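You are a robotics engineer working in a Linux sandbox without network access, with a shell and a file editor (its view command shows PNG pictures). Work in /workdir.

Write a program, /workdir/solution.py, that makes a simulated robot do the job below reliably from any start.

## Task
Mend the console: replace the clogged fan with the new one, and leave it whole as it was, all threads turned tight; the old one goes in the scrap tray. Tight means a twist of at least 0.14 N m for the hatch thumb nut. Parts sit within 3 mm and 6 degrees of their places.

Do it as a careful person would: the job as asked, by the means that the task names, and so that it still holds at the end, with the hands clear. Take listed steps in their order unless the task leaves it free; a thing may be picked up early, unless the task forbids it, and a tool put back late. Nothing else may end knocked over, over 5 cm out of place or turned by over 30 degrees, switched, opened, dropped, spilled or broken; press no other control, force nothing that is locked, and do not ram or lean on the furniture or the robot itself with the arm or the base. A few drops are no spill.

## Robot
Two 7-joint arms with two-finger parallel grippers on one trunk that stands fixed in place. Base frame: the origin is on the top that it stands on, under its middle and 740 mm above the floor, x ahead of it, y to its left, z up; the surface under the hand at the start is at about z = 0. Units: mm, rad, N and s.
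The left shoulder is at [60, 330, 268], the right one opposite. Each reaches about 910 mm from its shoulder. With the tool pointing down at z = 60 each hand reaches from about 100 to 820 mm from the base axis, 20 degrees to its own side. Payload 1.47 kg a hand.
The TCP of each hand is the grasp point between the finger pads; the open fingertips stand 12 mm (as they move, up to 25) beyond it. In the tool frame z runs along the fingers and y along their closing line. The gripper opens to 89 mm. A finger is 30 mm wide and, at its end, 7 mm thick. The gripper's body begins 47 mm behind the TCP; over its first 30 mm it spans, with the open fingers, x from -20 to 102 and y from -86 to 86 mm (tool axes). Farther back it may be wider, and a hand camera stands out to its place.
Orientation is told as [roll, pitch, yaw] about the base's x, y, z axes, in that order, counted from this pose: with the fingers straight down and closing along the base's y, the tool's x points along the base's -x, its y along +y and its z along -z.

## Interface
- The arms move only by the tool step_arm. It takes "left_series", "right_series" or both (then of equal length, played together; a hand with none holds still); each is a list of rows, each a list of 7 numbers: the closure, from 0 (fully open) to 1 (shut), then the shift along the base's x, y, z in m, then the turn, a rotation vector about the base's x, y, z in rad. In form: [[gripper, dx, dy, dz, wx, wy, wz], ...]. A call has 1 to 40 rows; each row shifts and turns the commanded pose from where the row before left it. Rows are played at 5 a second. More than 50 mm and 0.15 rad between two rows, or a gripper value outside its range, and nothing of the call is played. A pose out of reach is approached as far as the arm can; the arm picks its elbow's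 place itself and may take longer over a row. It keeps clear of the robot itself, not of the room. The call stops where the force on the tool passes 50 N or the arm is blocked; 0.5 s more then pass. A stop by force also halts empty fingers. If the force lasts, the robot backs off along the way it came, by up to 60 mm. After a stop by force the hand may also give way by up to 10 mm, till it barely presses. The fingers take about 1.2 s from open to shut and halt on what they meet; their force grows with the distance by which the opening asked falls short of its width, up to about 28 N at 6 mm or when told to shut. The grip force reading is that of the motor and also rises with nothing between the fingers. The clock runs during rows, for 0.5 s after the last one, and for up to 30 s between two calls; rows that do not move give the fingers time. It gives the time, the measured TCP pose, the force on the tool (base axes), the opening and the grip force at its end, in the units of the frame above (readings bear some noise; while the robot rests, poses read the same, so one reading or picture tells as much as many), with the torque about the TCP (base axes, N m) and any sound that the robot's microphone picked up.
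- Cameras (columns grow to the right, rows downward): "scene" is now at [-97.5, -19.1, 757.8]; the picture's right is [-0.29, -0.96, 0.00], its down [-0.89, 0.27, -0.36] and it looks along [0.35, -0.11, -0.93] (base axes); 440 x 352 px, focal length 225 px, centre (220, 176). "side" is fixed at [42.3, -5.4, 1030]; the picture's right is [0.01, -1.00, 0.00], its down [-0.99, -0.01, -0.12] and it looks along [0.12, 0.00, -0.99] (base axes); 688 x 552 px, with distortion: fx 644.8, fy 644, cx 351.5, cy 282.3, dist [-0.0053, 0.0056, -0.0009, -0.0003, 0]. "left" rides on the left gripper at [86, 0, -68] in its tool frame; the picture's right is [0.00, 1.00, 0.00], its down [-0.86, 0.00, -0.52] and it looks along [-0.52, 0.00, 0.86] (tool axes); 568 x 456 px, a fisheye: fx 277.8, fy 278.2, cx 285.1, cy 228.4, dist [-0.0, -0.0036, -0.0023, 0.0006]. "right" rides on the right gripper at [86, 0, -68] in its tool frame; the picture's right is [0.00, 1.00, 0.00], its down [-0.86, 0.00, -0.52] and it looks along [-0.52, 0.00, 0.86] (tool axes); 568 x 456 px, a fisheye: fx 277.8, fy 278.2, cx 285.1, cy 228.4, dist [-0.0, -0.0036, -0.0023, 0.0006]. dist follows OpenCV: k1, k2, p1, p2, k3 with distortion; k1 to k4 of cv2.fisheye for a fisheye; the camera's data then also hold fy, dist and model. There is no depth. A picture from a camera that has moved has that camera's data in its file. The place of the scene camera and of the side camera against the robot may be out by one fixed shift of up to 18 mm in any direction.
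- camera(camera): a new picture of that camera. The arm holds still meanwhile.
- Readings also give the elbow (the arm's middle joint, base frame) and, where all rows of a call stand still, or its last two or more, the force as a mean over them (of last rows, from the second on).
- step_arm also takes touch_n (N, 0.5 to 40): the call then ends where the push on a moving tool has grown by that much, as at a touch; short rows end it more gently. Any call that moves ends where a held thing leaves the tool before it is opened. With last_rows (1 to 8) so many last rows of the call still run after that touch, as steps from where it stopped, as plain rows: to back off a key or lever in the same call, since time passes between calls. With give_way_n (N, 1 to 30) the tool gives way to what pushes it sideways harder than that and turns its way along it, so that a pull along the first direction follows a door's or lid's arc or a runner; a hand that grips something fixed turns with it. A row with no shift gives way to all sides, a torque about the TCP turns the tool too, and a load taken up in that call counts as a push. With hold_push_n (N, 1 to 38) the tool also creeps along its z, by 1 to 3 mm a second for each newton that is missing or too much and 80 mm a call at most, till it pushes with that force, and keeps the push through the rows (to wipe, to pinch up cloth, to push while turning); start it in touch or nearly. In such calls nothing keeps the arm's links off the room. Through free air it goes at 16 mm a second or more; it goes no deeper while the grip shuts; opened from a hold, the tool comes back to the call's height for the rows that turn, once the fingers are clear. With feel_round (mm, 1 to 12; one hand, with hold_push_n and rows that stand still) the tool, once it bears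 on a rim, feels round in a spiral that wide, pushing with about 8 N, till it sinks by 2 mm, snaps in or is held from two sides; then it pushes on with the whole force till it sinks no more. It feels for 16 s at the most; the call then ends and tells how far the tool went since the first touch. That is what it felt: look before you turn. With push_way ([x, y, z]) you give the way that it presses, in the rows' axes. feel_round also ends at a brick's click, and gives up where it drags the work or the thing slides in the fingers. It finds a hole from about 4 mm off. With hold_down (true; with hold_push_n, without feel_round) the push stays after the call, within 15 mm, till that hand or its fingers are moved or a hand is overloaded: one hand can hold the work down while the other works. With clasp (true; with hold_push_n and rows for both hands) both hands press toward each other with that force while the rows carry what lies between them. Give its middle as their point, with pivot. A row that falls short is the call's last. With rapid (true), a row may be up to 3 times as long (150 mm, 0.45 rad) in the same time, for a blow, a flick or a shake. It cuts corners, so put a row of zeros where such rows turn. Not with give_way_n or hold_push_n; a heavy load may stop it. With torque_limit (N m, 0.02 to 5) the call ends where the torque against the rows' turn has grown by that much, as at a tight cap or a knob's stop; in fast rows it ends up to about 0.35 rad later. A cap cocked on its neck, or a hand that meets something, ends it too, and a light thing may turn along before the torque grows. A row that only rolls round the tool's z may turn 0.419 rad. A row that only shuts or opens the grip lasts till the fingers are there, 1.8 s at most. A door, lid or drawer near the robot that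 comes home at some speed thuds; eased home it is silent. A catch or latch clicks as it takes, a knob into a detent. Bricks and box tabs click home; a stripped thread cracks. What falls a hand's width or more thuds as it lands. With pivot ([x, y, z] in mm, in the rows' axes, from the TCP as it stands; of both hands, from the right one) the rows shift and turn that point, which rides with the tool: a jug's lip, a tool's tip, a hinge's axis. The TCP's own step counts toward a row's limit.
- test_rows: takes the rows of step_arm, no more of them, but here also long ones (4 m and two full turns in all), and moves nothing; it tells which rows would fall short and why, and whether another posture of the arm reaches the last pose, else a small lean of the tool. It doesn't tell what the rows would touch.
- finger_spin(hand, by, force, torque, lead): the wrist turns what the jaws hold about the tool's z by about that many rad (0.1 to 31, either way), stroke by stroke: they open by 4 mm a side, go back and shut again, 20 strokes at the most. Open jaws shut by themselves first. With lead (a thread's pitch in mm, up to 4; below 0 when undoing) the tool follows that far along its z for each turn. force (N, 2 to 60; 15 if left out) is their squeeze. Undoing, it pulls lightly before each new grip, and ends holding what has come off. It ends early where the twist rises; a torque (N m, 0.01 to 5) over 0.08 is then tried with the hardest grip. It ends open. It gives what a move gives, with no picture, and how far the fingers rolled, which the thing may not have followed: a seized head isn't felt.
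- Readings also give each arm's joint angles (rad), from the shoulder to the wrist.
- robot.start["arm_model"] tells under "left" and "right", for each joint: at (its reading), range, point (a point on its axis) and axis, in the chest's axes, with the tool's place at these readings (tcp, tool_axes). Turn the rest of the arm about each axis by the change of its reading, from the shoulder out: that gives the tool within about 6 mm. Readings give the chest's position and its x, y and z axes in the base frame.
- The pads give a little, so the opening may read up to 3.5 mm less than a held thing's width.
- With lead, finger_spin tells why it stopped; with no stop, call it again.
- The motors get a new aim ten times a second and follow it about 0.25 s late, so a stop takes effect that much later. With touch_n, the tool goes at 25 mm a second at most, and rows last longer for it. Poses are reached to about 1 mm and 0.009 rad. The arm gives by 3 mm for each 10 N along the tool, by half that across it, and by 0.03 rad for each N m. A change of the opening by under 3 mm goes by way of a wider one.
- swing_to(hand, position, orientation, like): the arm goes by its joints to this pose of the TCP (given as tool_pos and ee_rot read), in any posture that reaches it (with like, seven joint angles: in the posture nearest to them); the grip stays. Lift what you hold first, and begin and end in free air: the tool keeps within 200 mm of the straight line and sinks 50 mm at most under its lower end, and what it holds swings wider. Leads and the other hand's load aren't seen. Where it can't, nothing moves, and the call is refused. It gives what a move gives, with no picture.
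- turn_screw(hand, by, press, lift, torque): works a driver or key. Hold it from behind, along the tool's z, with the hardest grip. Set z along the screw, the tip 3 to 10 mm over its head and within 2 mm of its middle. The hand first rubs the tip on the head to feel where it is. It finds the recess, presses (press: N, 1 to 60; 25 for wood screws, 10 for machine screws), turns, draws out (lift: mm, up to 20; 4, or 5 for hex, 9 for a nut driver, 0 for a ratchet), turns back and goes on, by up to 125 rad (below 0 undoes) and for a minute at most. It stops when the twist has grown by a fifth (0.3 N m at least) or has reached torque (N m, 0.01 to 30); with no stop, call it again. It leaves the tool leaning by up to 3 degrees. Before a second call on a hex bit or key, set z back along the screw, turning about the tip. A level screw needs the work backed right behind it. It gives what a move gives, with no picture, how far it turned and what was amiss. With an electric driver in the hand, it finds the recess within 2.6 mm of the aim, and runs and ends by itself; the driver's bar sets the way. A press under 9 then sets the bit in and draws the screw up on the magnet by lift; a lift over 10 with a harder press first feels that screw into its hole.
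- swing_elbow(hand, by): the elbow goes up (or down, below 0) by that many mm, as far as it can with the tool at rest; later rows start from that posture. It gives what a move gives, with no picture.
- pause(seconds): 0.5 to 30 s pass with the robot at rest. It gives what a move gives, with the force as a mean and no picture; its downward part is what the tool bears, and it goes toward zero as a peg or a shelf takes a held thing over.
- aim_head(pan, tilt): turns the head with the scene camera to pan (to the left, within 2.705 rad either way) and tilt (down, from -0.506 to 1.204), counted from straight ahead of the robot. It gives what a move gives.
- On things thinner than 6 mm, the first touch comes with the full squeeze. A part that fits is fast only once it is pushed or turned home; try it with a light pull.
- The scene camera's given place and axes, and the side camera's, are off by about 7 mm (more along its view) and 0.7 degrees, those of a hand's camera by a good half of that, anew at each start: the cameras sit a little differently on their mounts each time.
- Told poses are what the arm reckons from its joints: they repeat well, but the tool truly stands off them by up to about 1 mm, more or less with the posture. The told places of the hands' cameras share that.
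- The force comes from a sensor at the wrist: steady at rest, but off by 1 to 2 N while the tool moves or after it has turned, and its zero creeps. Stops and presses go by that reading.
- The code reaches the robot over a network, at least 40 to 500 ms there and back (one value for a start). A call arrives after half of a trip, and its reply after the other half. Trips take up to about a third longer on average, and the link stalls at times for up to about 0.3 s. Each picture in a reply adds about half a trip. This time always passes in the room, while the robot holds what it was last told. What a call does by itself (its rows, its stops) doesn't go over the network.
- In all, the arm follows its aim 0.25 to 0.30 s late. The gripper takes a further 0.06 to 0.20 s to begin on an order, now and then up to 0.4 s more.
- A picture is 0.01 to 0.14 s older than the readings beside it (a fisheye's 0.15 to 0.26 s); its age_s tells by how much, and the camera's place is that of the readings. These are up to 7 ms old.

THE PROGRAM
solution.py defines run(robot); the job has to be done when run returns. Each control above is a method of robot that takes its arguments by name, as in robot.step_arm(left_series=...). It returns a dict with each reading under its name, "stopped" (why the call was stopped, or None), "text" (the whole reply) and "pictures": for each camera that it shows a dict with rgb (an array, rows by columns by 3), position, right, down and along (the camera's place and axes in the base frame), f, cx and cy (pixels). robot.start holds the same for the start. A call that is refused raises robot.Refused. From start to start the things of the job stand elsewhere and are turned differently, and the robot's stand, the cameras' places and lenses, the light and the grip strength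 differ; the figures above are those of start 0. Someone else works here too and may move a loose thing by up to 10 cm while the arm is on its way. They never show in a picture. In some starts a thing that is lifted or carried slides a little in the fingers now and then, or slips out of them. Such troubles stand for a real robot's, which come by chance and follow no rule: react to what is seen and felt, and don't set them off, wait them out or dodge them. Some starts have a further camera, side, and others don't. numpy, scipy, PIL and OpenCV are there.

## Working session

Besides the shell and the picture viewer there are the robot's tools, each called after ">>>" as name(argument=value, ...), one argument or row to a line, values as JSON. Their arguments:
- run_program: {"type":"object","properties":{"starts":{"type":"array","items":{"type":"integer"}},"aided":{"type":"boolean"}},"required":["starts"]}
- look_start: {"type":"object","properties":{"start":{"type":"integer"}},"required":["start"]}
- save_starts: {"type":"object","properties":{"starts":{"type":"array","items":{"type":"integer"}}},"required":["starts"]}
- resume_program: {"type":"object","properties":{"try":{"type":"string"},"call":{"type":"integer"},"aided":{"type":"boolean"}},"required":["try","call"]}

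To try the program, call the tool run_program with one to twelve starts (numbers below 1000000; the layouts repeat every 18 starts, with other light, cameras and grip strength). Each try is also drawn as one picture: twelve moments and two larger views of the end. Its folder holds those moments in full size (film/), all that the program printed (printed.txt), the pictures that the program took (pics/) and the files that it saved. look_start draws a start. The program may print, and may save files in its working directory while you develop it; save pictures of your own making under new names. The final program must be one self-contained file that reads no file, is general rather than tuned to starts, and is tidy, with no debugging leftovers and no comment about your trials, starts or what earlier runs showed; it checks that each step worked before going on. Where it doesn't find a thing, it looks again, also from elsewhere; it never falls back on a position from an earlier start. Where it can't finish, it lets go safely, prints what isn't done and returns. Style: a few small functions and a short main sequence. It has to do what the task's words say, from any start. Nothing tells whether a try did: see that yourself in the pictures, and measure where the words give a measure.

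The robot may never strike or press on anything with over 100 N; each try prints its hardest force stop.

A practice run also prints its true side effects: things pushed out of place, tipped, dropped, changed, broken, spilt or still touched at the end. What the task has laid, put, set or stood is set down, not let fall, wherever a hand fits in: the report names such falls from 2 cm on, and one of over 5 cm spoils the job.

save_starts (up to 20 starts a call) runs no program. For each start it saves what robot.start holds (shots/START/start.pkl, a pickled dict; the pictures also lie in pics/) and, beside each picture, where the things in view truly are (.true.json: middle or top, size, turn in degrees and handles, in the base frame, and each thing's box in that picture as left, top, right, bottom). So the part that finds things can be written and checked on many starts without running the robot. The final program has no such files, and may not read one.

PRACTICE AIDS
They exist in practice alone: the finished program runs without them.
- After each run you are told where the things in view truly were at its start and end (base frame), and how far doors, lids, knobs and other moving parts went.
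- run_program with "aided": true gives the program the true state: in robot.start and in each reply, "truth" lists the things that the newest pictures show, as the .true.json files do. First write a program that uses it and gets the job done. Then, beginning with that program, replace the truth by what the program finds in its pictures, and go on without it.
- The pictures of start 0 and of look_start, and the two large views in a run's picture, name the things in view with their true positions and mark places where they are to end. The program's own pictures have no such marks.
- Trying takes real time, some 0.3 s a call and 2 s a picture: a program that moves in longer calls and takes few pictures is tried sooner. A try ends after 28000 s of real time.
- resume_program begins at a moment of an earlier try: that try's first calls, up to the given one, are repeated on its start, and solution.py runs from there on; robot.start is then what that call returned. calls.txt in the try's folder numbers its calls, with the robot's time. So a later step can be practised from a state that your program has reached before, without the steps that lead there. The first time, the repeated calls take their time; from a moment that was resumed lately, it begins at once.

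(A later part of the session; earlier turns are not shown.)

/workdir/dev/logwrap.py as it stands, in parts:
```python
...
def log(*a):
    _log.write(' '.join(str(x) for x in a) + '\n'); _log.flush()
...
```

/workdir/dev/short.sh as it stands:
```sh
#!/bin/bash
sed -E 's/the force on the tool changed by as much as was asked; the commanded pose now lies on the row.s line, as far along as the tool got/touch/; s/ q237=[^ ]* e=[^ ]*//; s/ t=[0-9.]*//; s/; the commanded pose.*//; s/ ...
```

>>> run_program(
  starts=[2,4,7,10,13,36,37,39,50,51,52,53],
  aided=true,
)

```text
start 2: the program ran to its end; ended at 1358 s after 348 calls; force stops 0; side effects: none; picture: runs/023_start2/film.png
truly, at the start (base frame, mm): new fan middle [215.0, 225.0, 14.0], turned -34.0 degrees; service hatch middle [287.0, -5.0, 83.0], turned -90.0 degrees; hatch thumb nut middle [287.0, 70.0, 85.0], turned -90.0 degrees; hatch thumb nut middle [287.0, -80.0, 85.0], turned -90.0 degrees; scrap tray top [257.0, -275.0, 10.0], turned -90.0 degrees; console leaflet middle [570.0, -13.0, 133.0], turned -87.0 degrees; game console middle [287.0, -35.0, 47.0], turned -90.0 degrees; beige kit board middle [312.0, 10.0, 3.0], turned -90.0 degrees; scrap tray middle [257.0, -275.0, 20.0], turned -90.0 degrees; mug middle [630.0, -450.0, 48.0], turned -50.0 degrees; insulating tape middle [660.0, -310.0, 10.0], turned -90.0 degrees
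truly, at the end (base frame, mm): new fan middle [287.0, -5.0, 42.0], turned 0.0 degrees; service hatch middle [288.0, -6.0, 83.0], turned -90.0 degrees; hatch thumb nut middle [287.0, 70.0, 85.0], turned 145.0 degrees; hatch thumb nut middle [287.0, -80.0, 85.0], turned 114.0 degrees; clogged fan middle [257.0, -276.0, 18.0], turned -90.0 degrees; scrap tray top [257.0, -275.0, 10.0], turned -90.0 degrees; game console middle [287.0, -35.0, 47.0], turned -90.0 degrees; beige kit board middle [312.0, 10.0, 3.0], turned -90.0 degrees; console leaflet middle [570.0, -13.0, 133.0], turned -87.0 degrees; scrap tray middle [257.0, -275.0, 20.0], turned -90.0 degrees
The console is mended.
TIGHTCHECK  yaw 115.0  ->  yaw 114.0  stopped in row 20 (left hand): the torque grew by 
TIGHTCHECK  yaw 145.0  ->  yaw 145.0  stopped in row 2 (left hand): the torque grew by t

start 4: the program ran to its end; ended at 2439 s after 504 calls; force stops 0; side effects: none; picture: runs/023_start4/film.png
truly, at the start (base frame, mm): new fan middle [222.0, 192.0, 14.0], turned -61.0 degrees; service hatch middle [287.0, 45.0, 83.0], turned -90.0 degrees; hatch thumb nut middle [287.0, 120.0, 85.0], turned -90.0 degrees; hatch thumb nut middle [287.0, -30.0, 85.0], turned -90.0 degrees; scrap tray top [257.0, -225.0, 10.0], turned -90.0 degrees; console leaflet middle [583.0, 130.0, 133.0], turned -93.0 degrees; game console middle [287.0, 15.0, 47.0], turned -90.0 degrees; beige kit board middle [312.0, 60.0, 3.0], turned -90.0 degrees; scrap tray middle [257.0, -225.0, 20.0], turned -90.0 degrees
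truly, at the end (base frame, mm): new fan middle [287.0, 45.0, 42.0], turned -90.0 degrees; service hatch middle [287.0, 45.0, 83.0], turned -90.0 degrees; hatch thumb nut middle [286.0, 121.0, 85.0], turned 82.0 degrees; hatch thumb nut middle [287.0, -29.0, 85.0], turned 98.0 degrees; clogged fan middle [258.0, -225.0, 18.0], turned -90.0 degrees; scrap tray top [257.0, -225.0, 10.0], turned -90.0 degrees; game console middle [287.0, 16.0, 47.0], turned -90.0 degrees; beige kit board middle [312.0, 60.0, 3.0], turned -90.0 degrees; console leaflet middle [583.0, 130.0, 133.0], turned -93.0 degrees; scrap tray middle [257.0, -225.0, 20.0], turned -90.0 degrees
Trying again: the arm was stopped: stopped in row 7 (left hand): the held thing left the tool; the commanded pose is now the measured one.
Trying again: the dust filter could not be made out clearly.
Trying again: the dust filter could not be made out clearly.
Trying again: the dust filter could not be made out clearly.
The console is mended.
TIGHTCHECK  yaw 98.0  ->  yaw 98.0  stopped in row 7 (left hand): the torque grew by t
TIGHTCHECK  yaw 82.0  ->  yaw 82.0  no stop

start 7: the program ran to its end; ended at 961 s after 318 calls; force stops 0; side effects: none; picture: runs/023_start7/film.png
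truly, at the start (base frame, mm): new fan middle [199.0, 243.0, 14.0], turned -121.0 degrees; service hatch middle [287.0, -5.0, 83.0], turned -90.0 degrees; hatch thumb nut middle [287.0, 70.0, 85.0], turned -90.0 degrees; hatch thumb nut middle [287.0, -80.0, 85.0], turned -90.0 degrees; scrap tray top [257.0, -275.0, 10.0], turned -90.0 degrees; game console middle [287.0, -35.0, 47.0], turned -90.0 degrees; beige kit board middle [312.0, 10.0, 3.0], turned -90.0 degrees; scrap tray middle [257.0, -275.0, 20.0], turned -90.0 degrees; console leaflet middle [577.0, 131.0, 133.0], turned -81.0 degrees
truly, at the end (base frame, mm): new fan middle [200.0, 243.0, 14.0], turned -122.0 degrees; dust filter middle [371.0, -221.0, 12.0], turned -90.0 degrees; service hatch middle [332.0, 210.0, 16.0], turned -90.0 degrees; orange air duct middle [372.0, -300.0, 14.0], turned -90.0 degrees; hatch thumb nut middle [341.0, -141.0, 83.0], turned 2.0 degrees; hatch thumb nut middle [291.0, -131.0, 83.0], turned -29.0 degrees; clogged fan middle [260.0, -275.0, 18.0], turned -90.0 degrees; scrap tray top [257.0, -275.0, 10.0], turned -90.0 degrees; beige kit board middle [312.0, 10.0, 3.0], turned -90.0 degrees; game console middle [287.0, -35.0, 47.0], turned -90.0 degrees; console leaflet middle [577.0, 131.0, 133.0], turned -81.0 degrees
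Trying again: the arm was stopped: stopped in row 17 (left hand): the held thing left the tool; the commanded pose is now the measured one.
Trying again: there is no free place for the new fan.
Trying again: there is no free place for the new fan.
Trying again: there is no free place for the new fan.
Trying again: there is no free place for the new fan.
Trying again: there is no free place for the new fan.
Trying again: there is no free place for the new fan.
Trying again: there is no free place for the new fan.
Stopped, as it went wrong too often. Not done: put the new fan in its place; put the air duct in its place; put the dust filter in its place; put the hatch in its place; put the thumb nut in its place; put the thumb nut in its place; see that the clogged fan is still in the tray.

start 10: the program ran to its end; ended at 1455 s after 351 calls; force stops 0; side effects: none; picture: runs/023_start10/film.png
truly, at the start (base frame, mm): new fan middle [262.0, 239.0, 14.0], turned -97.0 degrees; service hatch middle [237.0, 45.0, 83.0], turned -90.0 degrees; hatch thumb nut middle [237.0, 120.0, 85.0], turned -90.0 degrees; hatch thumb nut middle [237.0, -30.0, 85.0], turned -90.0 degrees; scrap tray top [207.0, -225.0, 10.0], turned -90.0 degrees; console leaflet middle [537.0, 82.0, 133.0], turned -98.0 degrees; beige kit board middle [262.0, 60.0, 3.0], turned -90.0 degrees; game console middle [237.0, 15.0, 47.0], turned -90.0 degrees; scrap tray middle [207.0, -225.0, 20.0], turned -90.0 degrees
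truly, at the end (base frame, mm): new fan middle [236.0, 45.0, 42.0], turned -90.0 degrees; service hatch middle [237.0, 45.0, 83.0], turned -90.0 degrees; hatch thumb nut middle [236.0, 121.0, 85.0], turned -176.0 degrees; hatch thumb nut middle [236.0, -29.0, 85.0], turned 145.0 degrees; clogged fan middle [207.0, -226.0, 18.0], turned -90.0 degrees; scrap tray top [207.0, -225.0, 10.0], turned -90.0 degrees; game console middle [236.0, 16.0, 47.0], turned -90.0 degrees; beige kit board middle [262.0, 60.0, 3.0], turned -90.0 degrees; console leaflet middle [537.0, 82.0, 133.0], turned -98.0 degrees; scrap tray middle [207.0, -225.0, 20.0], turned -90.0 degrees
The console is mended.
TIGHTCHECK  yaw 145.0  ->  yaw 145.0  stopped in row 2 (left hand): the torque grew by t
TIGHTCHECK  yaw -176.0  ->  yaw -176.0  stopped in row 5 (left hand): the torque grew by t

start 13: the program ran to its end; ended at 890 s after 304 calls; force stops 1, the hardest at 50 N; side effects: none; picture: runs/023_start13/film.png
truly, at the start (base frame, mm): new fan middle [270.0, 218.0, 14.0], turned -13.0 degrees; service hatch middle [287.0, -5.0, 83.0], turned -90.0 degrees; hatch thumb nut middle [287.0, 70.0, 85.0], turned -90.0 degrees; hatch thumb nut middle [287.0, -80.0, 85.0], turned -90.0 degrees; scrap tray top [257.0, -275.0, 10.0], turned -90.0 degrees; console leaflet middle [565.0, 87.0, 133.0], turned -96.0 degrees; game console middle [287.0, -35.0, 47.0], turned -90.0 degrees; scrap tray middle [257.0, -275.0, 20.0], turned -90.0 degrees; beige kit board middle [312.0, 10.0, 3.0], turned -90.0 degrees; insulating tape middle [660.0, -310.0, 10.0], turned -90.0 degrees; mug middle [630.0, -450.0, 48.0], turned -50.0 degrees
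truly, at the end (base frame, mm): new fan middle [287.0, -5.0, 42.0], turned 0.0 degrees; dust filter middle [343.0, 150.0, 12.0], turned -90.0 degrees; service hatch middle [313.0, 339.0, 16.0], turned 0.0 degrees; orange air duct middle [287.0, -5.0, 57.0], turned -90.0 degrees; hatch thumb nut middle [342.0, -131.0, 83.0], turned 30.0 degrees; hatch thumb nut middle [291.0, -131.0, 83.0], turned -31.0 degrees; clogged fan middle [258.0, -275.0, 18.0], turned -90.0 degrees; scrap tray top [257.0, -275.0, 10.0], turned -90.0 degrees; beige kit board middle [312.0, 10.0, 3.0], turned -90.0 degrees; game console middle [287.0, -35.0, 47.0], turned -90.0 degrees; console leaflet middle [565.0, 87.0, 133.0], turned -96.0 degrees
Trying again: the fingers met something on their way down to the dust filter.
Trying again: the fingers met something on their way down to the dust filter.
Trying again: the fingers met something on their way down to the dust filter.
Trying again: the fingers met something on their way down to the dust filter.
Trying again: the fingers met something on their way down to the dust filter.
Trying again: the fingers met something on their way down to the dust filter.
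Trying again: the fingers met something on their way down to the dust filter.
Stopped, as it went wrong too often. Not done: put the dust filter in its place; put the hatch in its place; put the thumb nut in its place; put the thumb nut in its place; see that the clogged fan is still in the tray.

start 36: the program ran to its end; ended at 1546 s after 381 calls; force stops 0; side effects: none; picture: runs/023_start36/film.png
truly, at the start (base frame, mm): new fan middle [123.0, 210.0, 11.0], turned -8.0 degrees; service hatch middle [237.0, 45.0, 83.0], turned -90.0 degrees; hatch thumb nut middle [237.0, 120.0, 85.0], turned -90.0 degrees; hatch thumb nut middle [237.0, -30.0, 85.0], turned -90.0 degrees; scrap tray top [207.0, -225.0, 10.0], turned -90.0 degrees; console leaflet middle [524.0, 101.0, 133.0], turned -94.0 degrees; game console middle [237.0, 15.0, 47.0], turned -90.0 degrees; beige kit board middle [262.0, 60.0, 3.0], turned -90.0 degrees; scrap tray middle [207.0, -225.0, 20.0], turned -90.0 degrees; insulating tape middle [610.0, -260.0, 10.0], turned -90.0 degrees
truly, at the end (base frame, mm): new fan middle [237.0, 45.0, 42.0], turned 0.0 degrees; service hatch middle [237.0, 45.0, 83.0], turned -90.0 degrees; hatch thumb nut middle [237.0, 121.0, 85.0], turned 52.0 degrees; hatch thumb nut middle [236.0, -29.0, 85.0], turned -153.0 degrees; clogged fan middle [206.0, -226.0, 18.0], turned 180.0 degrees; scrap tray top [207.0, -225.0, 10.0], turned -90.0 degrees; game console middle [236.0, 16.0, 47.0], turned -90.0 degrees; beige kit board middle [262.0, 60.0, 3.0], turned -90.0 degrees; console leaflet middle [524.0, 101.0, 133.0], turned -94.0 degrees; scrap tray middle [207.0, -225.0, 20.0], turned -90.0 degrees
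The console is mended.
TIGHTCHECK  yaw -153.0  ->  yaw -153.0  stopped in row 3 (left hand): the torque grew by t
TIGHTCHECK  yaw 52.0  ->  yaw 52.0  stopped in row 21 (left hand): the torque grew by

start 37: the program ran to its end; ended at 1415 s after 408 calls; force stops 0; side effects: none; picture: runs/023_start37/film.png
truly, at the start (base frame, mm): new fan middle [182.0, 248.0, 12.0], turned 160.0 degrees; service hatch middle [287.0, 95.0, 83.0], turned -90.0 degrees; hatch thumb nut middle [287.0, 170.0, 85.0], turned -90.0 degrees; hatch thumb nut middle [287.0, 20.0, 85.0], turned -90.0 degrees; scrap tray top [257.0, -175.0, 10.0], turned -90.0 degrees; game console middle [287.0, 65.0, 47.0], turned -90.0 degrees; console leaflet middle [571.0, 190.0, 133.0], turned -92.0 degrees; beige kit board middle [312.0, 110.0, 3.0], turned -90.0 degrees; scrap tray middle [257.0, -175.0, 20.0], turned -90.0 degrees; insulating tape middle [660.0, -210.0, 10.0], turned -90.0 degrees
truly, at the end (base frame, mm): new fan middle [287.0, 95.0, 42.0], turned -180.0 degrees; service hatch middle [288.0, 95.0, 83.0], turned -90.0 degrees; hatch thumb nut middle [287.0, 170.0, 85.0], turned 60.0 degrees; hatch thumb nut middle [287.0, 20.0, 85.0], turned -163.0 degrees; clogged fan middle [257.0, -176.0, 18.0], turned -90.0 degrees; scrap tray top [257.0, -175.0, 10.0], turned -90.0 degrees; game console middle [287.0, 65.0, 47.0], turned -90.0 degrees; beige kit board middle [312.0, 110.0, 3.0], turned -90.0 degrees; console leaflet middle [571.0, 190.0, 133.0], turned -92.0 degrees; scrap tray middle [257.0, -175.0, 20.0], turned -90.0 degrees
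Trying again: the arm was stopped: stopped in row 16 (left hand): the held thing left the tool; the commanded pose is now the measured one.
Trying again: the thumb nut sits badly in the fingers.
The console is mended.
TIGHTCHECK  yaw -163.0  ->  yaw -163.0  stopped in row 3 (left hand): the torque grew by t
TIGHTCHECK  yaw 60.0  ->  yaw 60.0  stopped in row 3 (left hand): the torque grew by t

start 39: the program ran to its end; ended at 1382 s after 373 calls; force stops 0; side effects: none; picture: runs/023_start39/film.png
truly, at the start (base frame, mm): new fan middle [66.0, 197.0, 8.0], turned -161.0 degrees; service hatch middle [237.0, 45.0, 83.0], turned -90.0 degrees; hatch thumb nut middle [237.0, 120.0, 85.0], turned -90.0 degrees; hatch thumb nut middle [237.0, -30.0, 85.0], turned -90.0 degrees; scrap tray top [207.0, -225.0, 10.0], turned -90.0 degrees; console leaflet middle [537.0, 7.0, 133.0], turned -95.0 degrees; game console middle [237.0, 15.0, 47.0], turned -90.0 degrees; beige kit board middle [262.0, 60.0, 3.0], turned -90.0 degrees; scrap tray middle [207.0, -225.0, 20.0], turned -90.0 degrees; insulating tape middle [610.0, -260.0, 10.0], turned -90.0 degrees
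truly, at the end (base frame, mm): new fan middle [237.0, 45.0, 42.0], turned -180.0 degrees; service hatch middle [237.0, 45.0, 83.0], turned -90.0 degrees; hatch thumb nut middle [237.0, 121.0, 85.0], turned 95.0 degrees; hatch thumb nut middle [237.0, -29.0, 85.0], turned 80.0 degrees; clogged fan middle [208.0, -224.0, 18.0], turned -90.0 degrees; scrap tray top [207.0, -225.0, 10.0], turned -90.0 degrees; game console middle [237.0, 16.0, 47.0], turned -90.0 degrees; beige kit board middle [262.0, 60.0, 3.0], turned -90.0 degrees; console leaflet middle [537.0, 7.0, 133.0], turned -95.0 degrees; scrap tray middle [207.0, -225.0, 20.0], turned -90.0 degrees
The console is mended.
TIGHTCHECK  yaw 80.0  ->  yaw 80.0  stopped in row 3 (left hand): the torque grew by t
TIGHTCHECK  yaw 95.0  ->  yaw 95.0  no stop

start 50: the program ran to its end; ended at 891 s after 328 calls; force stops 1, the hardest at 50 N; side effects: none; picture: runs/023_start50/film.png
truly, at the start (base frame, mm): new fan middle [210.0, 262.0, 14.0], turned -3.0 degrees; service hatch middle [237.0, 45.0, 83.0], turned -90.0 degrees; hatch thumb nut middle [237.0, 120.0, 85.0], turned -90.0 degrees; hatch thumb nut middle [237.0, -30.0, 85.0], turned -90.0 degrees; scrap tray top [207.0, -225.0, 10.0], turned -90.0 degrees; console leaflet middle [509.0, 36.0, 133.0], turned -90.0 degrees; game console middle [237.0, 15.0, 47.0], turned -90.0 degrees; beige kit board middle [262.0, 60.0, 3.0], turned -90.0 degrees; scrap tray middle [207.0, -225.0, 20.0], turned -90.0 degrees; insulating tape middle [610.0, -260.0, 10.0], turned -90.0 degrees
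truly, at the end (base frame, mm): new fan middle [237.0, 45.0, 42.0], turned 0.0 degrees; dust filter middle [292.0, 200.0, 12.0], turned -90.0 degrees; service hatch middle [302.0, 399.0, 16.0], turned -90.0 degrees; orange air duct middle [237.0, 45.0, 57.0], turned -90.0 degrees; hatch thumb nut middle [282.0, -81.0, 83.0], turned 30.0 degrees; hatch thumb nut middle [232.0, -80.0, 83.0], turned -29.0 degrees; clogged fan middle [210.0, -226.0, 18.0], turned -180.0 degrees; scrap tray top [207.0, -225.0, 10.0], turned -90.0 degrees; beige kit board middle [262.0, 60.0, 3.0], turned -90.0 degrees; game console middle [237.0, 15.0, 47.0], turned -90.0 degrees; console leaflet middle [509.0, 36.0, 133.0], turned -90.0 degrees
Trying again: the fingers met something on their way down to the dust filter.
Trying again: the fingers met something on their way down to the dust filter.
Trying again: the fingers met something on their way down to the dust filter.
Trying again: the fingers met something on their way down to the dust filter.
Trying again: the fingers met something on their way down to the dust filter.
Trying again: the fingers met something on their way down to the dust filter.
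Trying again: the fingers met something on their way down to the dust filter.
Stopped, as it went wrong too often. Not done: put the dust filter in its place; put the hatch in its place; put the thumb nut in its place; put the thumb nut in its place; see that the clogged fan is still in the tray.

start 51: the program ran to its end; ended at 850 s after 316 calls; force stops 0; side effects: none; picture: runs/023_start51/film.png
truly, at the start (base frame, mm): new fan middle [147.0, 224.0, 14.0], turned 177.0 degrees; service hatch middle [237.0, 45.0, 83.0], turned -90.0 degrees; hatch thumb nut middle [237.0, 120.0, 85.0], turned -90.0 degrees; hatch thumb nut middle [237.0, -30.0, 85.0], turned -90.0 degrees; scrap tray top [207.0, -225.0, 10.0], turned -90.0 degrees; console leaflet middle [540.0, 169.0, 133.0], turned -97.0 degrees; game console middle [237.0, 15.0, 47.0], turned -90.0 degrees; beige kit board middle [262.0, 60.0, 3.0], turned -90.0 degrees; scrap tray middle [207.0, -225.0, 20.0], turned -90.0 degrees; insulating tape middle [610.0, -260.0, 10.0], turned -90.0 degrees
truly, at the end (base frame, mm): new fan middle [147.0, 224.0, 14.0], turned 177.0 degrees; dust filter middle [322.0, -171.0, 12.0], turned -90.0 degrees; service hatch middle [292.0, 259.0, 16.0], turned -90.0 degrees; orange air duct middle [321.0, -252.0, 14.0], turned -89.0 degrees; hatch thumb nut middle [292.0, -80.0, 83.0], turned 29.0 degrees; hatch thumb nut middle [240.0, -81.0, 83.0], turned 54.0 degrees; clogged fan middle [208.0, -226.0, 18.0], turned -90.0 degrees; scrap tray top [207.0, -225.0, 10.0], turned -90.0 degrees; beige kit board middle [262.0, 60.0, 3.0], turned -90.0 degrees; game console middle [237.0, 15.0, 47.0], turned -90.0 degrees; console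 leaflet middle [540.0, 169.0, 133.0], turned -97.0 degrees
Trying again: the fingers did not close on the new fan.
Trying again: the fingers did not close on the new fan.
Trying again: the fingers did not close on the new fan.
Trying again: the fingers did not close on the new fan.
Trying again: the fingers did not close on the new fan.
Trying again: the fingers did not close on the new fan.
Trying again: the fingers did not close on the new fan.
Stopped, as it went wrong too often. Not done: put the new fan in its place; put the air duct in its place; put the dust filter in its place; put the hatch in its place; put the thumb nut in its place; put the thumb nut in its place; see that the clogged fan is still in the tray.

start 52: the program ran to its end; ended at 1316 s after 381 calls; force stops 0; side effects: none; picture: runs/023_start52/film.png
truly, at the start (base frame, mm): new fan middle [282.0, 195.0, 14.0], turned -112.0 degrees; service hatch middle [237.0, 45.0, 83.0], turned -90.0 degrees; hatch thumb nut middle [237.0, 120.0, 85.0], turned -90.0 degrees; hatch thumb nut middle [237.0, -30.0, 85.0], turned -90.0 degrees; scrap tray top [207.0, -225.0, 10.0], turned -90.0 degrees; console leaflet middle [541.0, 32.0, 133.0], turned -98.0 degrees; game console middle [237.0, 15.0, 47.0], turned -90.0 degrees; beige kit board middle [262.0, 60.0, 3.0], turned -90.0 degrees; scrap tray middle [207.0, -225.0, 20.0], turned -90.0 degrees; insulating tape middle [610.0, -260.0, 10.0], turned -90.0 degrees
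truly, at the end (base frame, mm): new fan middle [236.0, 45.0, 42.0], turned -90.0 degrees; service hatch middle [237.0, 46.0, 83.0], turned -91.0 degrees; hatch thumb nut middle [237.0, 120.0, 85.0], turned -160.0 degrees; hatch thumb nut middle [237.0, -30.0, 85.0], turned 117.0 degrees; clogged fan middle [207.0, -226.0, 18.0], turned -90.0 degrees; scrap tray top [207.0, -225.0, 10.0], turned -90.0 degrees; game console middle [237.0, 15.0, 47.0], turned -90.0 degrees; beige kit board middle [262.0, 60.0, 3.0], turned -90.0 degrees; console leaflet middle [541.0, 32.0, 133.0], turned -98.0 degrees; scrap tray middle [207.0, -225.0, 20.0], turned -90.0 degrees
Trying again: the arm was stopped: stopped in row 17 (left hand): the held thing left the tool; the commanded pose is now the measured one.
Trying again: the arm was stopped: stopped in row 2 (left hand): the held thing left the tool; the commanded pose is now the measured one.
The console is mended.
TIGHTCHECK  yaw 117.0  ->  yaw 117.0  stopped in row 2 (left hand): the torque grew by t
TIGHTCHECK  yaw -160.0  ->  yaw -160.0  stopped in row 3 (left hand): the torque grew by t

start 53: the program ran to its end; ended at 1310 s after 379 calls; force stops 0; side effects: none; picture: runs/023_start53/film.png
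truly, at the start (base frame, mm): new fan middle [252.0, 189.0, 14.0], turned 17.0 degrees; service hatch middle [237.0, 45.0, 83.0], turned -90.0 degrees; hatch thumb nut middle [237.0, 120.0, 85.0], turned -90.0 degrees; hatch thumb nut middle [237.0, -30.0, 85.0], turned -90.0 degrees; scrap tray top [207.0, -225.0, 10.0], turned -90.0 degrees; insulating tape middle [610.0, -260.0, 10.0], turned -90.0 degrees; console leaflet middle [533.0, 147.0, 133.0], turned -98.0 degrees; game console middle [237.0, 15.0, 47.0], turned -90.0 degrees; scrap tray middle [207.0, -225.0, 20.0], turned -90.0 degrees; mug middle [580.0, -400.0, 48.0], turned -50.0 degrees; beige kit board middle [262.0, 60.0, 3.0], turned -90.0 degrees
truly, at the end (base frame, mm): new fan middle [237.0, 45.0, 42.0], turned 0.0 degrees; service hatch middle [237.0, 45.0, 83.0], turned -90.0 degrees; hatch thumb nut middle [237.0, 120.0, 85.0], turned -17.0 degrees; hatch thumb nut middle [237.0, -30.0, 85.0], turned -167.0 degrees; clogged fan middle [208.0, -225.0, 18.0], turned -90.0 degrees; scrap tray top [207.0, -225.0, 10.0], turned -90.0 degrees; game console middle [237.0, 15.0, 47.0], turned -90.0 degrees; beige kit board middle [262.0, 60.0, 3.0], turned -90.0 degrees; console leaflet middle [533.0, 147.0, 133.0], turned -98.0 degrees; scrap tray middle [207.0, -225.0, 20.0], turned -90.0 degrees
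Trying again: the thumb nut sits badly in the fingers.
The console is mended.
TIGHTCHECK  yaw -167.0  ->  yaw -167.0  stopped in row 3 (left hand): the torque grew by t
TIGHTCHECK  yaw -17.0  ->  yaw -17.0  stopped in row 2 (left hand): the torque grew by t
```

```bash
cd /workdir/runs; cat > ../dev/lg.sh <<'E'
#!/bin/bash
# lg.sh RUN PATTERN BEFORE AFTER
/workdir/dev/short.sh /workdir/runs/$1/log.txt | grep -v -E '^#[0-9]+ PIC|test every row|> merge \[|first_workable' | sed -E 's/ T=\[[^]]*\]//; s/ 0\.[0-9]s$//; s/ \| left hand out of reach, approached as far as the arm can: row 1$//' | grep -m1 -B$3 -A$4 -E "$2" | cut -c1-${5:-230}
E
chmod +x ../dev/lg.sh; ../dev/lg.sh 023_start13 'PRINT Trying' 16 16; echo; ../dev/lg.sh 023_start50 'PRINT Trying' 10 3; grep -h -E "50 N|passed" 023_start13/log.txt 023_start50/log.txt | cut -c1-420
```

```text
#199 l 12r c0.22 d=[0.5,0.0,0.3]  p=[287.2,-5.0,135.3] r=[-0.002,0.002,2.759] F=[0.1,0.0,0.3] w=69.2
   > sight console 0.91 [286.6 -5.3 6.0] yaw -0.1 tilt 0.1
#201 l 12r c0.22 d=[-0.6,-0.3,-0.3]  p=[286.7,-5.2,135.3] r=[0.003,0.0,1.569] F=[0.0,0.3,0.0] w=69.2
   > sight console 0.90 [286.8 -5.1 6.0] yaw -0.1 tilt 0.2
   > locate console [286.7 -5.2 6.1] yaw -0.1 tilt 0.0 TRUE -
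#203 l 15r c0.22 d=[55.2,153.8,-0.3]  p=[341.5,148.6,135.2] r=[0.004,-0.004,-3.119] F=[-0.1,0.3,0.3] w=69.2
   > sight dust filter 0.98 [342.8 149.2 5.6] yaw -0.4 tilt 0.6
#205 l 12r c0.22 d=[1.3,0.6,-0.2]  p=[342.6,149.7,135.3] r=[-0.002,0.002,1.976] F=[0.0,0.1,0.2] w=69.2
   > sight dust filter 0.98 [342.9 149.3 5.7] yaw -0.3 tilt 0.4
   > locate dust filter [342.9 149.3 5.8] yaw -0.4 tilt 0.0 TRUE [343.0, 150.0, 12.0] yaw -90.0 tilt 0 ERR 0.7
   > is_home dust filter False [56.0 154.6 -55.2] yaw -0.3 tilt 0.0
   > plan_grasp [342.9 149.3 33.9] yaw 179.6 tilt 0.0 roll 0.56
#208 l 15r c0.30 d=[0.3,-0.4,-41.4]  p=[342.2,150.1,93.9] r=[0.0,0.002,3.135] F=[-0.2,0.4,0.2] w=62.0
   > confirm dust filter 0.98 moved [0.4 0.2] TRUE [343.0, 150.0, 12.0] yaw -90.0 tilt 0 ERR 0.7
#210 l 3r c0.30 d=[1.1,-0.6,-30.0]  p=[343.0,148.8,63.9] r=[0.0,0.0,3.135] F=[0.2,0.3,0.3] w=62.0
#211 l 9r c0.30 d=[0.3,0.7,-30.0] {'touch_n': 5} p=[343.1,149.6,44.3] r=[0.001,0.002,3.135] F=[-0.7,1.3,0.2] w=62.0 | stopped in row 8: touch
PRINT Trying again: the fingers met something on their way down to the dust filter.
#212 l 1r c0.30 d=[0.0,0.0,0.0]  p=[343.3,149.4,44.6] r=[0.001,0.002,3.135] F=[-0.5,1.0,0.2] w=62.0
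#213 l 7r c0.30 d=[0.0,0.0,90.4]  p=[343.5,149.3,135.2] r=[0.0,0.002,3.135] F=[-0.1,-0.2,-0.4] w=62.0
#214 l 8r c0.30 d=[-56.8,-154.5,-0.2]  p=[286.2,-5.0,134.6] r=[-0.002,-0.005,2.761] F=[-0.2,-0.2,-0.4] w=62.0
   > sight console 0.90 [286.6 -5.5 6.0] yaw -0.1 tilt 0.1
#216 l 12r c0.30 d=[0.4,-0.5,0.4]  p=[286.6,-5.4,134.8] r=[-0.002,0.002,1.569] F=[0.1,-0.3,-0.3] w=62.0
   > sight console 0.90 [287.0 -5.2 6.0] yaw -0.1 tilt 0.1
   > locate console [286.8 -5.4 6.0] yaw -0.1 tilt 0.0 TRUE -
#218 l 15r c0.30 d=[56.7,154.9,0.2]  p=[342.5,149.7,134.9] r=[0.005,0.002,-3.11] F=[0.0,-0.3,-0.1] w=62.0
   > sight dust filter 0.98 [342.8 149.4 5.7] yaw -0.4 tilt 0.4
#220 l 12r c0.30 d=[0.3,-0.3,0.1]  p=[342.5,149.2,134.9] r=[0.0,0.002,1.974] F=[0.1,-0.1,-0.3] w=62.0
   > sight dust filter 0.98 [342.9 149.0 5.5] yaw -0.5 tilt 0.2
   > locate dust filter [342.6 149.3 5.8] yaw -0.4 tilt 0.0 TRUE [343.0, 150.0, 12.0] yaw -90.0 tilt 0 ERR 0.8
   > is_home dust filter False [55.6 154.8 -55.2] yaw -0.3 tilt 0.0
   > plan_grasp [342.6 149.3 33.9] yaw 179.6 tilt 0.0 roll 0.56
#223 l 15r c0.30 d=[0.1,0.1,-41.0]  p=[343.0,149.6,93.9] r=[-0.002,-0.005,3.136] F=[0.1,0.2,0.1] w=62.0
   > confirm dust filter 0.98 moved [0.6 0.3] TRUE [343.0, 150.0, 12.0] yaw -90.0 tilt 0 ERR 0.8

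   > sight dust filter 0.98 [292.5 200.4 5.3] yaw -0.1 tilt 0.6
#227 l 12r c0.22 d=[0.8,0.4,0.6]  p=[292.5,199.8,135.5] r=[-0.003,0.003,2.03] F=[-0.2,-0.1,-0.3] w=69.1
   > sight dust filter 0.98 [292.3 200.3 5.1] yaw -0.1 tilt 0.6
   > locate dust filter [292.2 200.4 5.9] yaw -0.1 tilt 0.0 TRUE [292.0, 201.0, 12.0] yaw -90.0 tilt 0 ERR 0.6
   > is_home dust filter False [55.5 155.5 -55.1] yaw -0.3 tilt 0.0
   > plan_grasp [292.2 200.4 34.0] yaw 179.9 tilt 0.0 roll 0.51
#230 l 14r c0.30 d=[-0.3,0.6,-41.5]  p=[292.5,200.9,93.3] r=[-0.002,0.0,3.135] F=[-0.4,-0.3,0.0] w=61.9
   > confirm dust filter 0.98 moved [1.1 0.1] TRUE [292.0, 201.0, 12.0] yaw -90.0 tilt 0 ERR 0.6
#232 l 3r c0.30 d=[0.8,-0.4,-29.3]  p=[292.5,200.7,64.1] r=[-0.002,-0.002,-3.14] F=[-0.2,-0.5,-0.4] w=61.9
#233 l 9r c0.30 d=[0.8,-0.2,-30.1] {'touch_n': 5} p=[294.3,200.6,43.4] r=[0.009,0.0,3.141] F=[-0.2,-0.1,0.6] w=61.9 | stopped in row 8: touch
PRINT Trying again: the fingers met something on their way down to the dust filter.
#234 l 1r c0.30 d=[0.0,0.0,0.0]  p=[293.3,200.9,43.3] r=[0.007,0.002,3.141] F=[0.0,0.0,0.1] w=61.9
#235 l 7r c0.30 d=[0.0,0.0,91.7]  p=[293.8,200.6,135.4] r=[0.007,0.002,3.141] F=[-0.1,-0.2,0.0] w=61.9
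#236 l 8r c0.30 d=[-56.8,-155.7,-0.4]  p=[237.5,44.5,134.7] r=[-0.005,-0.003,2.726] F=[0.1,0.1,-0.2] w=61.9
#256 l 9r c0.30 d=[0.8,-0.2,-30.6] {'touch_n': 5} t=812.0 p=[343.6,149.6,44.4] r=[0.003,0.0,3.13] F=[0.0,0.1,-0.3] T=[0.0,0.0,-0.01] w=62.0 q237=-0.1,0.6,0.5 e=87,302,563 | stops so far: 1, the hardest at 50 N / stopped in row 8 (left hand): the force on the tool passed its limit at 50 N (the readings are from after the stop); the commanded pose is now the measured one
#257 l 1r c0.30 d=[0.0,0.0,0.0]  t=813.0 p=[343.6,149.6,44.5] r=[0.003,0.0,3.13] F=[0.2,0.3,0.5] T=[-0.04,-0.02,0.0] w=62.0 q237=-0.1,0.6,0.5 e=87,302,563 | stops so far: 1, the hardest at 50 N
#258 l 7r c0.30 d=[0.0,0.0,90.5]  t=815.1 p=[343.1,149.4,135.0] r=[0.002,0.0,3.13] F=[0.1,0.2,-0.2] T=[-0.03,0.02,0.01] w=62.0 q237=-0.4,0.5,0.4 e=0,310,559 | stops so far: 1, the hardest at 50 N
#259 l 8r c0.30 d=[-56.4,-154.5,0.0]  t=817.4 p=[286.8,-4.5,135.2] r=[0.002,0.003,2.77] F=[-0.1,0.1,0.1] T=[-0.01,-0.01,0.01] w=62.0 q237=-0.1,0.7,0.5 e=57,294,564 | stops so far: 1, the hardest at 50 N
#261 l 12r c0.30 d=[0.0,-0.5,-0.2]  t=820.9 p=[286.9,-5.0,135.3] r=[-0.003,0.0,1.56] F=[0.2,-0.4,-0.5] T=[0.04,0.03,0.03] w=62.0 q237=-0.1,0.6,-0.7 e=61,296,564 | stops so far: 1, the hardest at 50 N
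#263 l 15r c0.30 d=[56.6,154.4,-0.3]  t=825.0 p=[343.1,148.3,135.1] r=[0.006,-0.007,-3.11] F=[-0.1,-0.5,0.0] T=[0.07,-0.02,-0.01] w=62.0 q237=-0.4,0.6,0.4 e=-4,302,557 | stops so far: 1, the hardest at 50 N
#264 l swing_elbow {'by': 200} t=826.4 p=[343.2,148.3,134.9] r=[0.006,-0.007,-3.11] F=[-0.2,0.0,-0.1] T=[-0.01,-0.03,0.0] w=62.0 q237=-0.3,0.2,0.5 e=15,333,562 | left hand out of reach, approached as far as the arm can: row 1 / stops so far: 1, the hardest at 50 N
#266 l 12r c0.30 d=[-0.2,1.0,0.1]  t=829.8 p=[342.7,149.1,134.7] r=[-0.005,0.0,1.979] F=[-0.1,-0.2,0.2] T=[0.02,-0.01,0.01] w=62.0 q237=-0.3,0.1,-0.6 e=22,348,563 | stops so far: 1, the hardest at 50 N
#269 l 15r c0.30 d=[0.1,0.4,-40.8]  t=834.0 p=[342.8,149.0,94.0] r=[0.0,0.002,3.131] F=[0.4,-0.1,0.1] T=[0.03,0.08,0.0] w=62.0 q237=-0.2,0.3,0.5 e=42,322,565 | stops so far: 1, the hardest at 50 N
#271 l 3r c0.30 d=[0.5,0.6,-30.1]  t=835.6 p=[343.5,150.2,63.3] r=[0.0,0.002,3.131] F=[-0.2,0.0,0.1] T=[0.01,0.0,0.01] w=62.0 q237=-0.1,0.3,0.5 e=70,312,565 | stops so far: 1, the hardest at 50 N
#272 l 9r c0.30 d=[-0.2,-0.6,-29.4] {'touch_n': 5} t=837.9 p=[343.8,149.6,44.4] r=[0.002,0.002,3.14] F=[0.0,0.0,-0.1] T=[0.01,0.01,-0.01] w=62.0 q237=-0.1,0.3,0.5 e=90,306,563 | stops so far: 1, the hardest at 50 N / stopped in row 8 (left hand): the force on the tool changed by as much as was asked; the commanded pose now lies on the row's line, as far along as the tool got
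#273 l 1r c0.30 d=[0.0,0.0,0.0]  t=838.9 p=[343.9,149.6,45.1] r=[0.0,0.002,3.14] F=[0.2,0.1,0.1] T=[0.0,0.03,-0.01] w=62.0 q237=-0.1,0.3,0.5 e=89,306,563 | stops so far: 1, the hardest at 50 N
#274 l 7r c0.30 d=[0.0,0.0,89.9]  t=841.0 p=[343.6,148.8,134.9] r=[0.0,0.002,3.14] F=[0.1,0.1,-0.5] T=[-0.01,0.01,-0.01] w=62.0 q237=-0.3,0.2,0.5 e=13,332,562 | stops so far: 1, the hardest at 50 N
#275 l 8r c0.30 d=[-56.8,-153.7,0.1]  t=843.4 p=[286.4,-4.6,134.9] r=[0.002,-0.002,2.767] F=[0.1,0.1,-0.1] T=[-0.02,0.01,-0.01] w=62.0 q237=-0.1,0.5,0.6 e=66,300,564 | stops so far: 1, the hardest at 50 N
#277 l 12r c0.30 d=[0.3,-0.9,0.1]  t=846.9 p=[286.7,-5.1,134.7] r=[0.0,-0.002,1.566] F=[0.2,-0.2,-0.4] T=[0.01,0.02,0.01] w=62.0 q237=-0.1,0.4,-0.6 e=68,300,564 | stops so far: 1, the hardest at 50 N
#279 l 15r c0.30 d=[56.6,154.7,0.3]  t=850.9 p=[343.0,149.9,135.0] r=[0.001,0.0,-3.114] F=[0.1,0.1,-0.3] T=[-0.02,0.02,-0.01] w=62.0 q237=-0.3,0.3,0.5 e=8,326,561 | stops so far: 1, the hardest at 50 N
#281 l 12r c0.30 d=[0.0,-0.3,0.0]  t=854.4 p=[343.0,149.9,135.0] r=[-0.002,0.002,1.972] F=[0.2,-0.2,-0.3] T=[0.01,0.01,0.0] w=62.0 q237=-0.3,0.1,-0.7 e=17,341,562 | stops so far: 1, the hardest at 50 N
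#284 l 15r c0.30 d=[0.1,-0.3,-41.1]  t=858.7 p=[342.9,150.2,93.2] r=[0.002,0.0,3.136] F=[-0.1,0.0,0.0] T=[0.0,-0.02,-0.01] w=62.0 q237=-0.2,0.3,0.5 e=40,317,565 | stops so far: 1, the hardest at 50 N
#286 l 3r c0.30 d=[0.7,-0.8,-29.3]  t=860.3 p=[343.4,149.4,64.0] r=[0.002,-0.002,3.138] F=[0.0,0.2,0.0] T=[-0.02,0.0,-0.01] w=62.0 q237=-0.1,0.4,0.5 e=68,309,565 | stops so far: 1, the hardest at 50 N
#287 l 9r c0.30 d=[0.2,0.0,-30.1] {'touch_n': 5} t=862.6 p=[343.9,149.7,44.0] r=[0.003,0.0,3.136] F=[-0.2,0.8,0.5] T=[-0.03,0.03,-0.01] w=62.0 q237=-0.1,0.4,0.5 e=89,305,563 | stops so far: 1, the hardest at 50 N / stopped in row 8 (left hand): the force on the tool changed by as much as was asked; the commanded pose now lies on the row's line, as far along as the tool got
#288 l 1r c0.30 d=[0.0,0.0,0.0]  t=863.6 p=[344.1,149.5,44.2] r=[0.003,0.0,3.136] F=[-0.3,0.9,0.3] T=[-0.03,0.02,-0.01] w=62.0 q237=-0.1,0.4,0.5 e=89,305,563 | stops so far: 1, the hardest at 50 N
#289 l 7r c0.30 d=[0.0,0.0,90.8]  t=865.8 p=[343.6,149.2,135.2] r=[-0.005,0.0,3.137] F=[0.0,0.1,-0.5] T=[-0.02,0.0,0.01] w=62.0 q237=-0.3,0.3,0.5 e=10,325,561 | stops so far: 1, the hardest at 50 N
#290 l 8r c0.30 d=[-56.9,-154.7,-0.2]  t=868.1 p=[287.0,-5.9,135.7] r=[0.003,0.007,2.766] F=[-0.1,0.0,0.1] T=[0.0,-0.03,0.01] w=62.0 q237=-0.1,0.6,0.5 e=62,298,564 | stops so far: 1, the hardest at 50 N
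#292 l 12r c0.30 d=[0.2,0.7,-0.7]  t=871.6 p=[286.3,-4.8,134.4] r=[-0.002,-0.007,1.562] F=[0.1,-0.4,-0.6] T=[0.04,0.02,0.02] w=62.0 q237=-0.1,0.5,-0.6 e=66,299,564 | stops so far: 1, the hardest at 50 N
#294 l 15r c0.30 d=[57.3,154.2,0.6]  t=875.6 p=[343.9,149.1,134.2] r=[0.002,0.007,-3.112] F=[0.1,0.2,-0.2] T=[-0.03,0.02,0.01] w=62.0 q237=-0.3,0.4,0.5 e=5,319,560 | stops so far: 1, the hardest at 50 N
#296 l 12r c0.30 d=[-1.3,0.3,0.8]  t=879.2 p=[342.9,149.1,135.7] r=[-0.002,-0.002,1.981] F=[0.2,-0.2,-0.1] T=[0.0,0.02,0.01] w=62.0 q237=-0.3,0.2,-0.7 e=15,335,562 | stops so far: 1, the hardest at 50 N
#299 l 14r c0.30 d=[-0.3,0.4,-41.8]  t=883.2 p=[342.8,149.4,93.5] r=[0.0,-0.002,3.129] F=[0.1,-0.2,-0.3] T=[0.01,0.02,0.02] w=62.0 q237=-0.2,0.4,0.4 e=38,313,564 | stops so far: 1, the hardest at 50 N
#301 l 3r c0.30 d=[0.4,0.1,-29.6]  t=884.9 p=[343.2,148.9,63.9] r=[-0.002,-0.005,3.138] F=[0.1,0.1,-0.5] T=[-0.03,0.03,0.01] w=62.0 q237=-0.1,0.4,0.5 e=68,307,565 | stops so far: 1, the hardest at 50 N
#302 l 9r c0.30 d=[0.0,0.6,-30.0] {'touch_n': 5} t=887.2 p=[344.1,149.8,43.5] r=[0.006,0.007,3.138] F=[0.0,1.2,0.9] T=[-0.08,0.02,-0.03] w=62.0 q237=-0.1,0.4,0.5 e=88,304,563 | stops so far: 1, the hardest at 50 N / stopped in row 8 (left hand): the force on the tool changed by as much as was asked; the commanded pose now lies on the row's line, as far along as the tool got
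#303 l 1r c0.30 d=[0.0,0.0,0.0]  t=888.2 p=[343.3,149.5,44.0] r=[0.006,0.007,3.14] F=[1.1,1.6,0.9] T=[-0.1,0.04,0.05] w=62.0 q237=-0.1,0.4,0.5 e=88,304,563 | stops so far: 1, the hardest at 50 N
#304 l 7r c0.30 d=[0.0,0.0,91.0]  t=890.4 p=[343.3,149.8,135.1] r=[0.002,0.002,3.136] F=[-0.1,-0.1,-0.1] T=[0.02,-0.03,0.01] w=62.0 q237=-0.3,0.4,0.4 e=5,321,561 | stops so far: 1, the hardest at 50 N
#326 l 9r c0.30 d=[0.0,0.0,-29.9] {'touch_n': 5} t=888.2 p=[293.1,200.6,43.9] r=[0.005,0.0,3.14] F=[-0.1,-0.2,-0.1] T=[0.04,-0.01,0.01] w=61.9 q237=-0.3,0.1,0.5 e=31,339,564 | stops so far: 1, the hardest at 50 N / stopped in row 8 (left hand): the force on the tool passed its limit at 50 N (the readings are from after the stop); the commanded pose is now the measured one
#327 l 1r c0.30 d=[0.0,0.0,0.0]  t=889.0 p=[293.2,200.6,44.1] r=[0.005,0.0,3.14] F=[0.0,0.0,0.0] T=[0.0,0.0,0.0] w=61.9 q237=-0.3,0.1,0.5 e=31,339,564 | stops so far: 1, the hardest at 50 N
#328 l 7r c0.30 d=[0.0,0.0,90.9]  t=891.1 p=[292.8,200.7,134.8] r=[0.005,0.0,3.14] F=[-0.1,0.0,-0.1] T=[0.01,-0.01,-0.01] w=61.9 q237=-0.6,0.1,0.5 e=-55,378,538 | stops so far: 1, the hardest at 50 N
```

```bash
cd /workdir/runs; ../dev/lg.sh 023_start51 'PRINT Trying' 22 3; echo; ../dev/lg.sh 023_start7 'no free place' 14 6
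```

```text
#145 l swing_elbow {'by': 200} p=[237.6,44.8,135.1] r=[0.0,-0.005,1.525] F=[0.0,-0.3,0.0] w=62.1
   > sight console 0.90 [237.7 44.7 6.0] yaw 0.2 tilt 0.1
   > locate console [237.8 44.7 6.0] yaw 0.2 tilt 0.0 TRUE -
#147 l 13r c0.30 d=[34.5,142.2,-0.1]  p=[272.0,186.8,135.4] r=[0.0,0.0,2.854] F=[1.2,1.1,-1.3] w=62.1
   > sight new fan 0.95 [147.6 223.5 6.2] yaw -3.2 tilt 0.4
#149 l 12r c0.30 d=[-112.9,-92.5,-0.4]  p=[159.5,93.8,136.1] r=[-0.002,0.0,1.66] F=[0.7,0.1,-0.3] w=62.1
   > sight new fan 0.86 [147.1 223.2 6.2] yaw -3.0 tilt 0.2
   > locate new fan [147.1 223.7 5.8] yaw -3.2 tilt 0.0 TRUE [147.0, 224.0, 14.0] yaw 177.0 tilt 0 ERR 0.8
   > is_home new fan False [-90.0 179.3 -28.2] yaw -3.4 tilt 0.0
#151 test left hand would fall short: row 4, 5, 6 (row 4: joint 2, 4 at its end (1 is at the shoulder); short by 18.0 mm and 0.0 rad; another posture of the arm
#152 test left hand would fall short: row 7, 8, 9 (row 7: joint 2, 4 at its end (1 is at the shoulder); short by 18.0 mm and 0.0 rad; another posture of the arm
#153 test left hand would fall short: row 8, 9, 10 (row 8: joint 2, 4 at its end (1 is at the shoulder); short by 18.0 mm and 0.0 rad; another posture of the ar
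#154 test left hand would fall short: row 12, 13, 14 (row 12: joint 4, 7 at its end (1 is at the shoulder); short by 35.0 mm and 0.0 rad; another posture of the
#155 test left hand would fall short: row 4, 5, 6 (row 4: joint 2, 4 at its end (1 is at the shoulder); short by 18.0 mm and 0.0 rad; another posture of the arm
#156 test left hand would fall short: row 2, 3, 4, 5, 6 (row 2: joint 2, 4 at its end (1 is at the shoulder); short by 18.0 mm and 0.035 rad; no clear posture r
   > plan_grasp [150.4 223.5 33.0] yaw 176.8 tilt 11.5 roll 0.81
#158 l 18r c0.30 d=[-9.1,129.7,-43.1]  p=[150.6,223.7,92.5] r=[0.002,-0.197,3.084] F=[1.4,1.1,-1.3] w=62.1
#159 l swing_elbow {'by': 200} p=[150.4,223.8,92.3] r=[0.002,-0.197,3.084] F=[1.4,1.0,-1.4] w=62.1
   > confirm new fan 0.99 moved [-0.3 -0.4] TRUE [147.0, 224.0, 14.0] yaw 177.0 tilt 0 ERR 0.8
#161 l 3r c0.30 d=[-0.3,-0.8,-29.2]  p=[150.5,223.7,91.3] r=[0.002,-0.197,3.084] F=[1.0,0.7,-1.6] w=62.1 | left hand out of reach, approached as far as the arm can: row 1 (row 1: the arm would meet the robot's body; short by 12.0 
#162 l 16r c0.30 d=[-0.4,-0.7,-58.2] {'touch_n': 5} p=[150.5,223.7,91.3] r=[0.002,-0.197,3.084] F=[0.1,0.0,0.0] w=62.1 | left hand out of reach, approached as far as the arm can: row 1 (row 1: the arm would meet the robot's body; 
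#163 l 1r c1.00 d=[0.0,0.0,0.0]  p=[150.5,223.7,91.2] r=[0.002,-0.197,3.084] F=[-0.1,0.0,-0.1] w=0.0
PRINT Trying again: the fingers did not close on the new fan.
#164 l 1r c0.62 d=[0.0,0.0,0.0]  p=[150.5,223.7,91.2] r=[0.002,-0.197,3.084] F=[0.0,0.0,-0.2] w=33.9
#165 l 6r c0.62 d=[0.0,0.0,43.8]  p=[150.5,223.7,134.8] r=[0.002,-0.197,3.084] F=[0.0,0.0,-0.2] w=33.9
#166 l swing_elbow {'by': 200} p=[150.4,223.8,134.6] r=[0.002,-0.199,3.084] F=[0.0,0.3,0.0] w=33.9

#163 l 12r c0.30 d=[-57.1,-93.0,-0.4]  p=[239.3,153.7,135.1] r=[0.002,0.004,1.979] F=[-0.6,0.7,0.2] w=62.0
   > sight new fan 0.95 [199.4 242.0 6.6] yaw -31.1 tilt 0.3
   > locate new fan [199.1 242.8 5.8] yaw -31.2 tilt 0.0 TRUE [199.0, 243.0, 14.0] yaw -121.0 tilt 0 ERR 0.8
   > is_home new fan False [-87.6 248.1 -28.3] yaw -31.2 tilt 0.0
#165 test left hand would fall short: row 6, 7 (row 6: joint 2, 4 at its end (1 is at the shoulder); short by 25.0 mm and 0.0 rad; another posture of the arm re
#166 test left hand would fall short: row 7, 8 (row 7: joint 2, 4 at its end (1 is at the shoulder); short by 25.0 mm and 0.0 rad; another posture of the arm re
#167 test left hand would fall short: row 11, 12 (row 11: joint 2, 4 at its end (1 is at the shoulder); short by 25.0 mm and 0.0 rad; another posture of the arm
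   > plan_grasp [201.9 241.1 33.0] yaw 148.8 tilt 11.5 roll 0.02
#169 l 12r c0.30 d=[-37.4,87.4,-42.1]  p=[201.7,241.3,93.2] r=[-0.002,-0.201,2.6] F=[-1.4,1.5,0.1] w=62.0
   > confirm new fan 0.97 moved [-0.3  0.2] TRUE [199.0, 243.0, 14.0] yaw -121.0 tilt 0 ERR 0.8
#171 l 3r c0.30 d=[-0.1,-0.1,-30.2]  p=[201.8,241.4,62.9] r=[-0.002,-0.201,2.6] F=[-1.2,1.2,0.4] w=62.0
#172 l 9r c0.30 d=[-0.2,-0.2,-29.9] {'touch_n': 5} p=[202.1,241.4,32.9] r=[-0.002,-0.201,2.6] F=[-0.1,0.3,-0.2] w=62.0
#173 l 1r c1.00 d=[0.0,0.0,0.0]  p=[202.1,241.4,33.0] r=[0.004,-0.203,2.599] F=[0.2,0.1,0.0] w=50.0
#174 l 9r c1.00 d=[0.0,0.0,28.0] {'touch_n': 8} p=[202.1,241.3,60.6] r=[0.004,-0.203,2.599] F=[0.0,0.1,-0.2] w=50.0
PRINT Trying again: there is no free place for the new fan.
#175 l 20r c1.00 d=[0.0,0.0,74.4] {'touch_n': 8} p=[202.1,240.6,135.8] r=[0.005,-0.201,2.599] F=[0.1,-0.5,-0.1] w=50.0
#176 l 40r c1.00 d=[0.0,0.0,-98.8] {'touch_n': 4} p=[202.1,241.1,35.6] r=[0.005,-0.203,2.599] F=[-0.1,0.2,-0.2] w=50.0
#177 l 15r c1.00 d=[0.0,0.0,-37.0] {'touch_n': 4} p=[202.1,241.1,33.0] r=[0.004,-0.203,2.599] F=[-0.5,-0.3,0.5] w=50.0 | stopped in row 3: touch
#178 l 1r c0.30 d=[0.0,0.0,0.0]  p=[202.0,241.1,33.0] r=[0.004,-0.203,2.601] F=[0.0,-0.2,0.2] w=62.0
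#179 l 7r c0.30 d=[0.0,0.0,102.0]  p=[201.9,241.2,135.0] r=[0.005,-0.203,2.599] F=[0.2,0.0,-0.2] w=62.0
#180 l 10r c0.30 d=[85.1,-246.4,0.0]  p=[286.7,-5.2,134.9] r=[-0.002,0.004,2.765] F=[0.4,0.0,0.2] w=62.0
```

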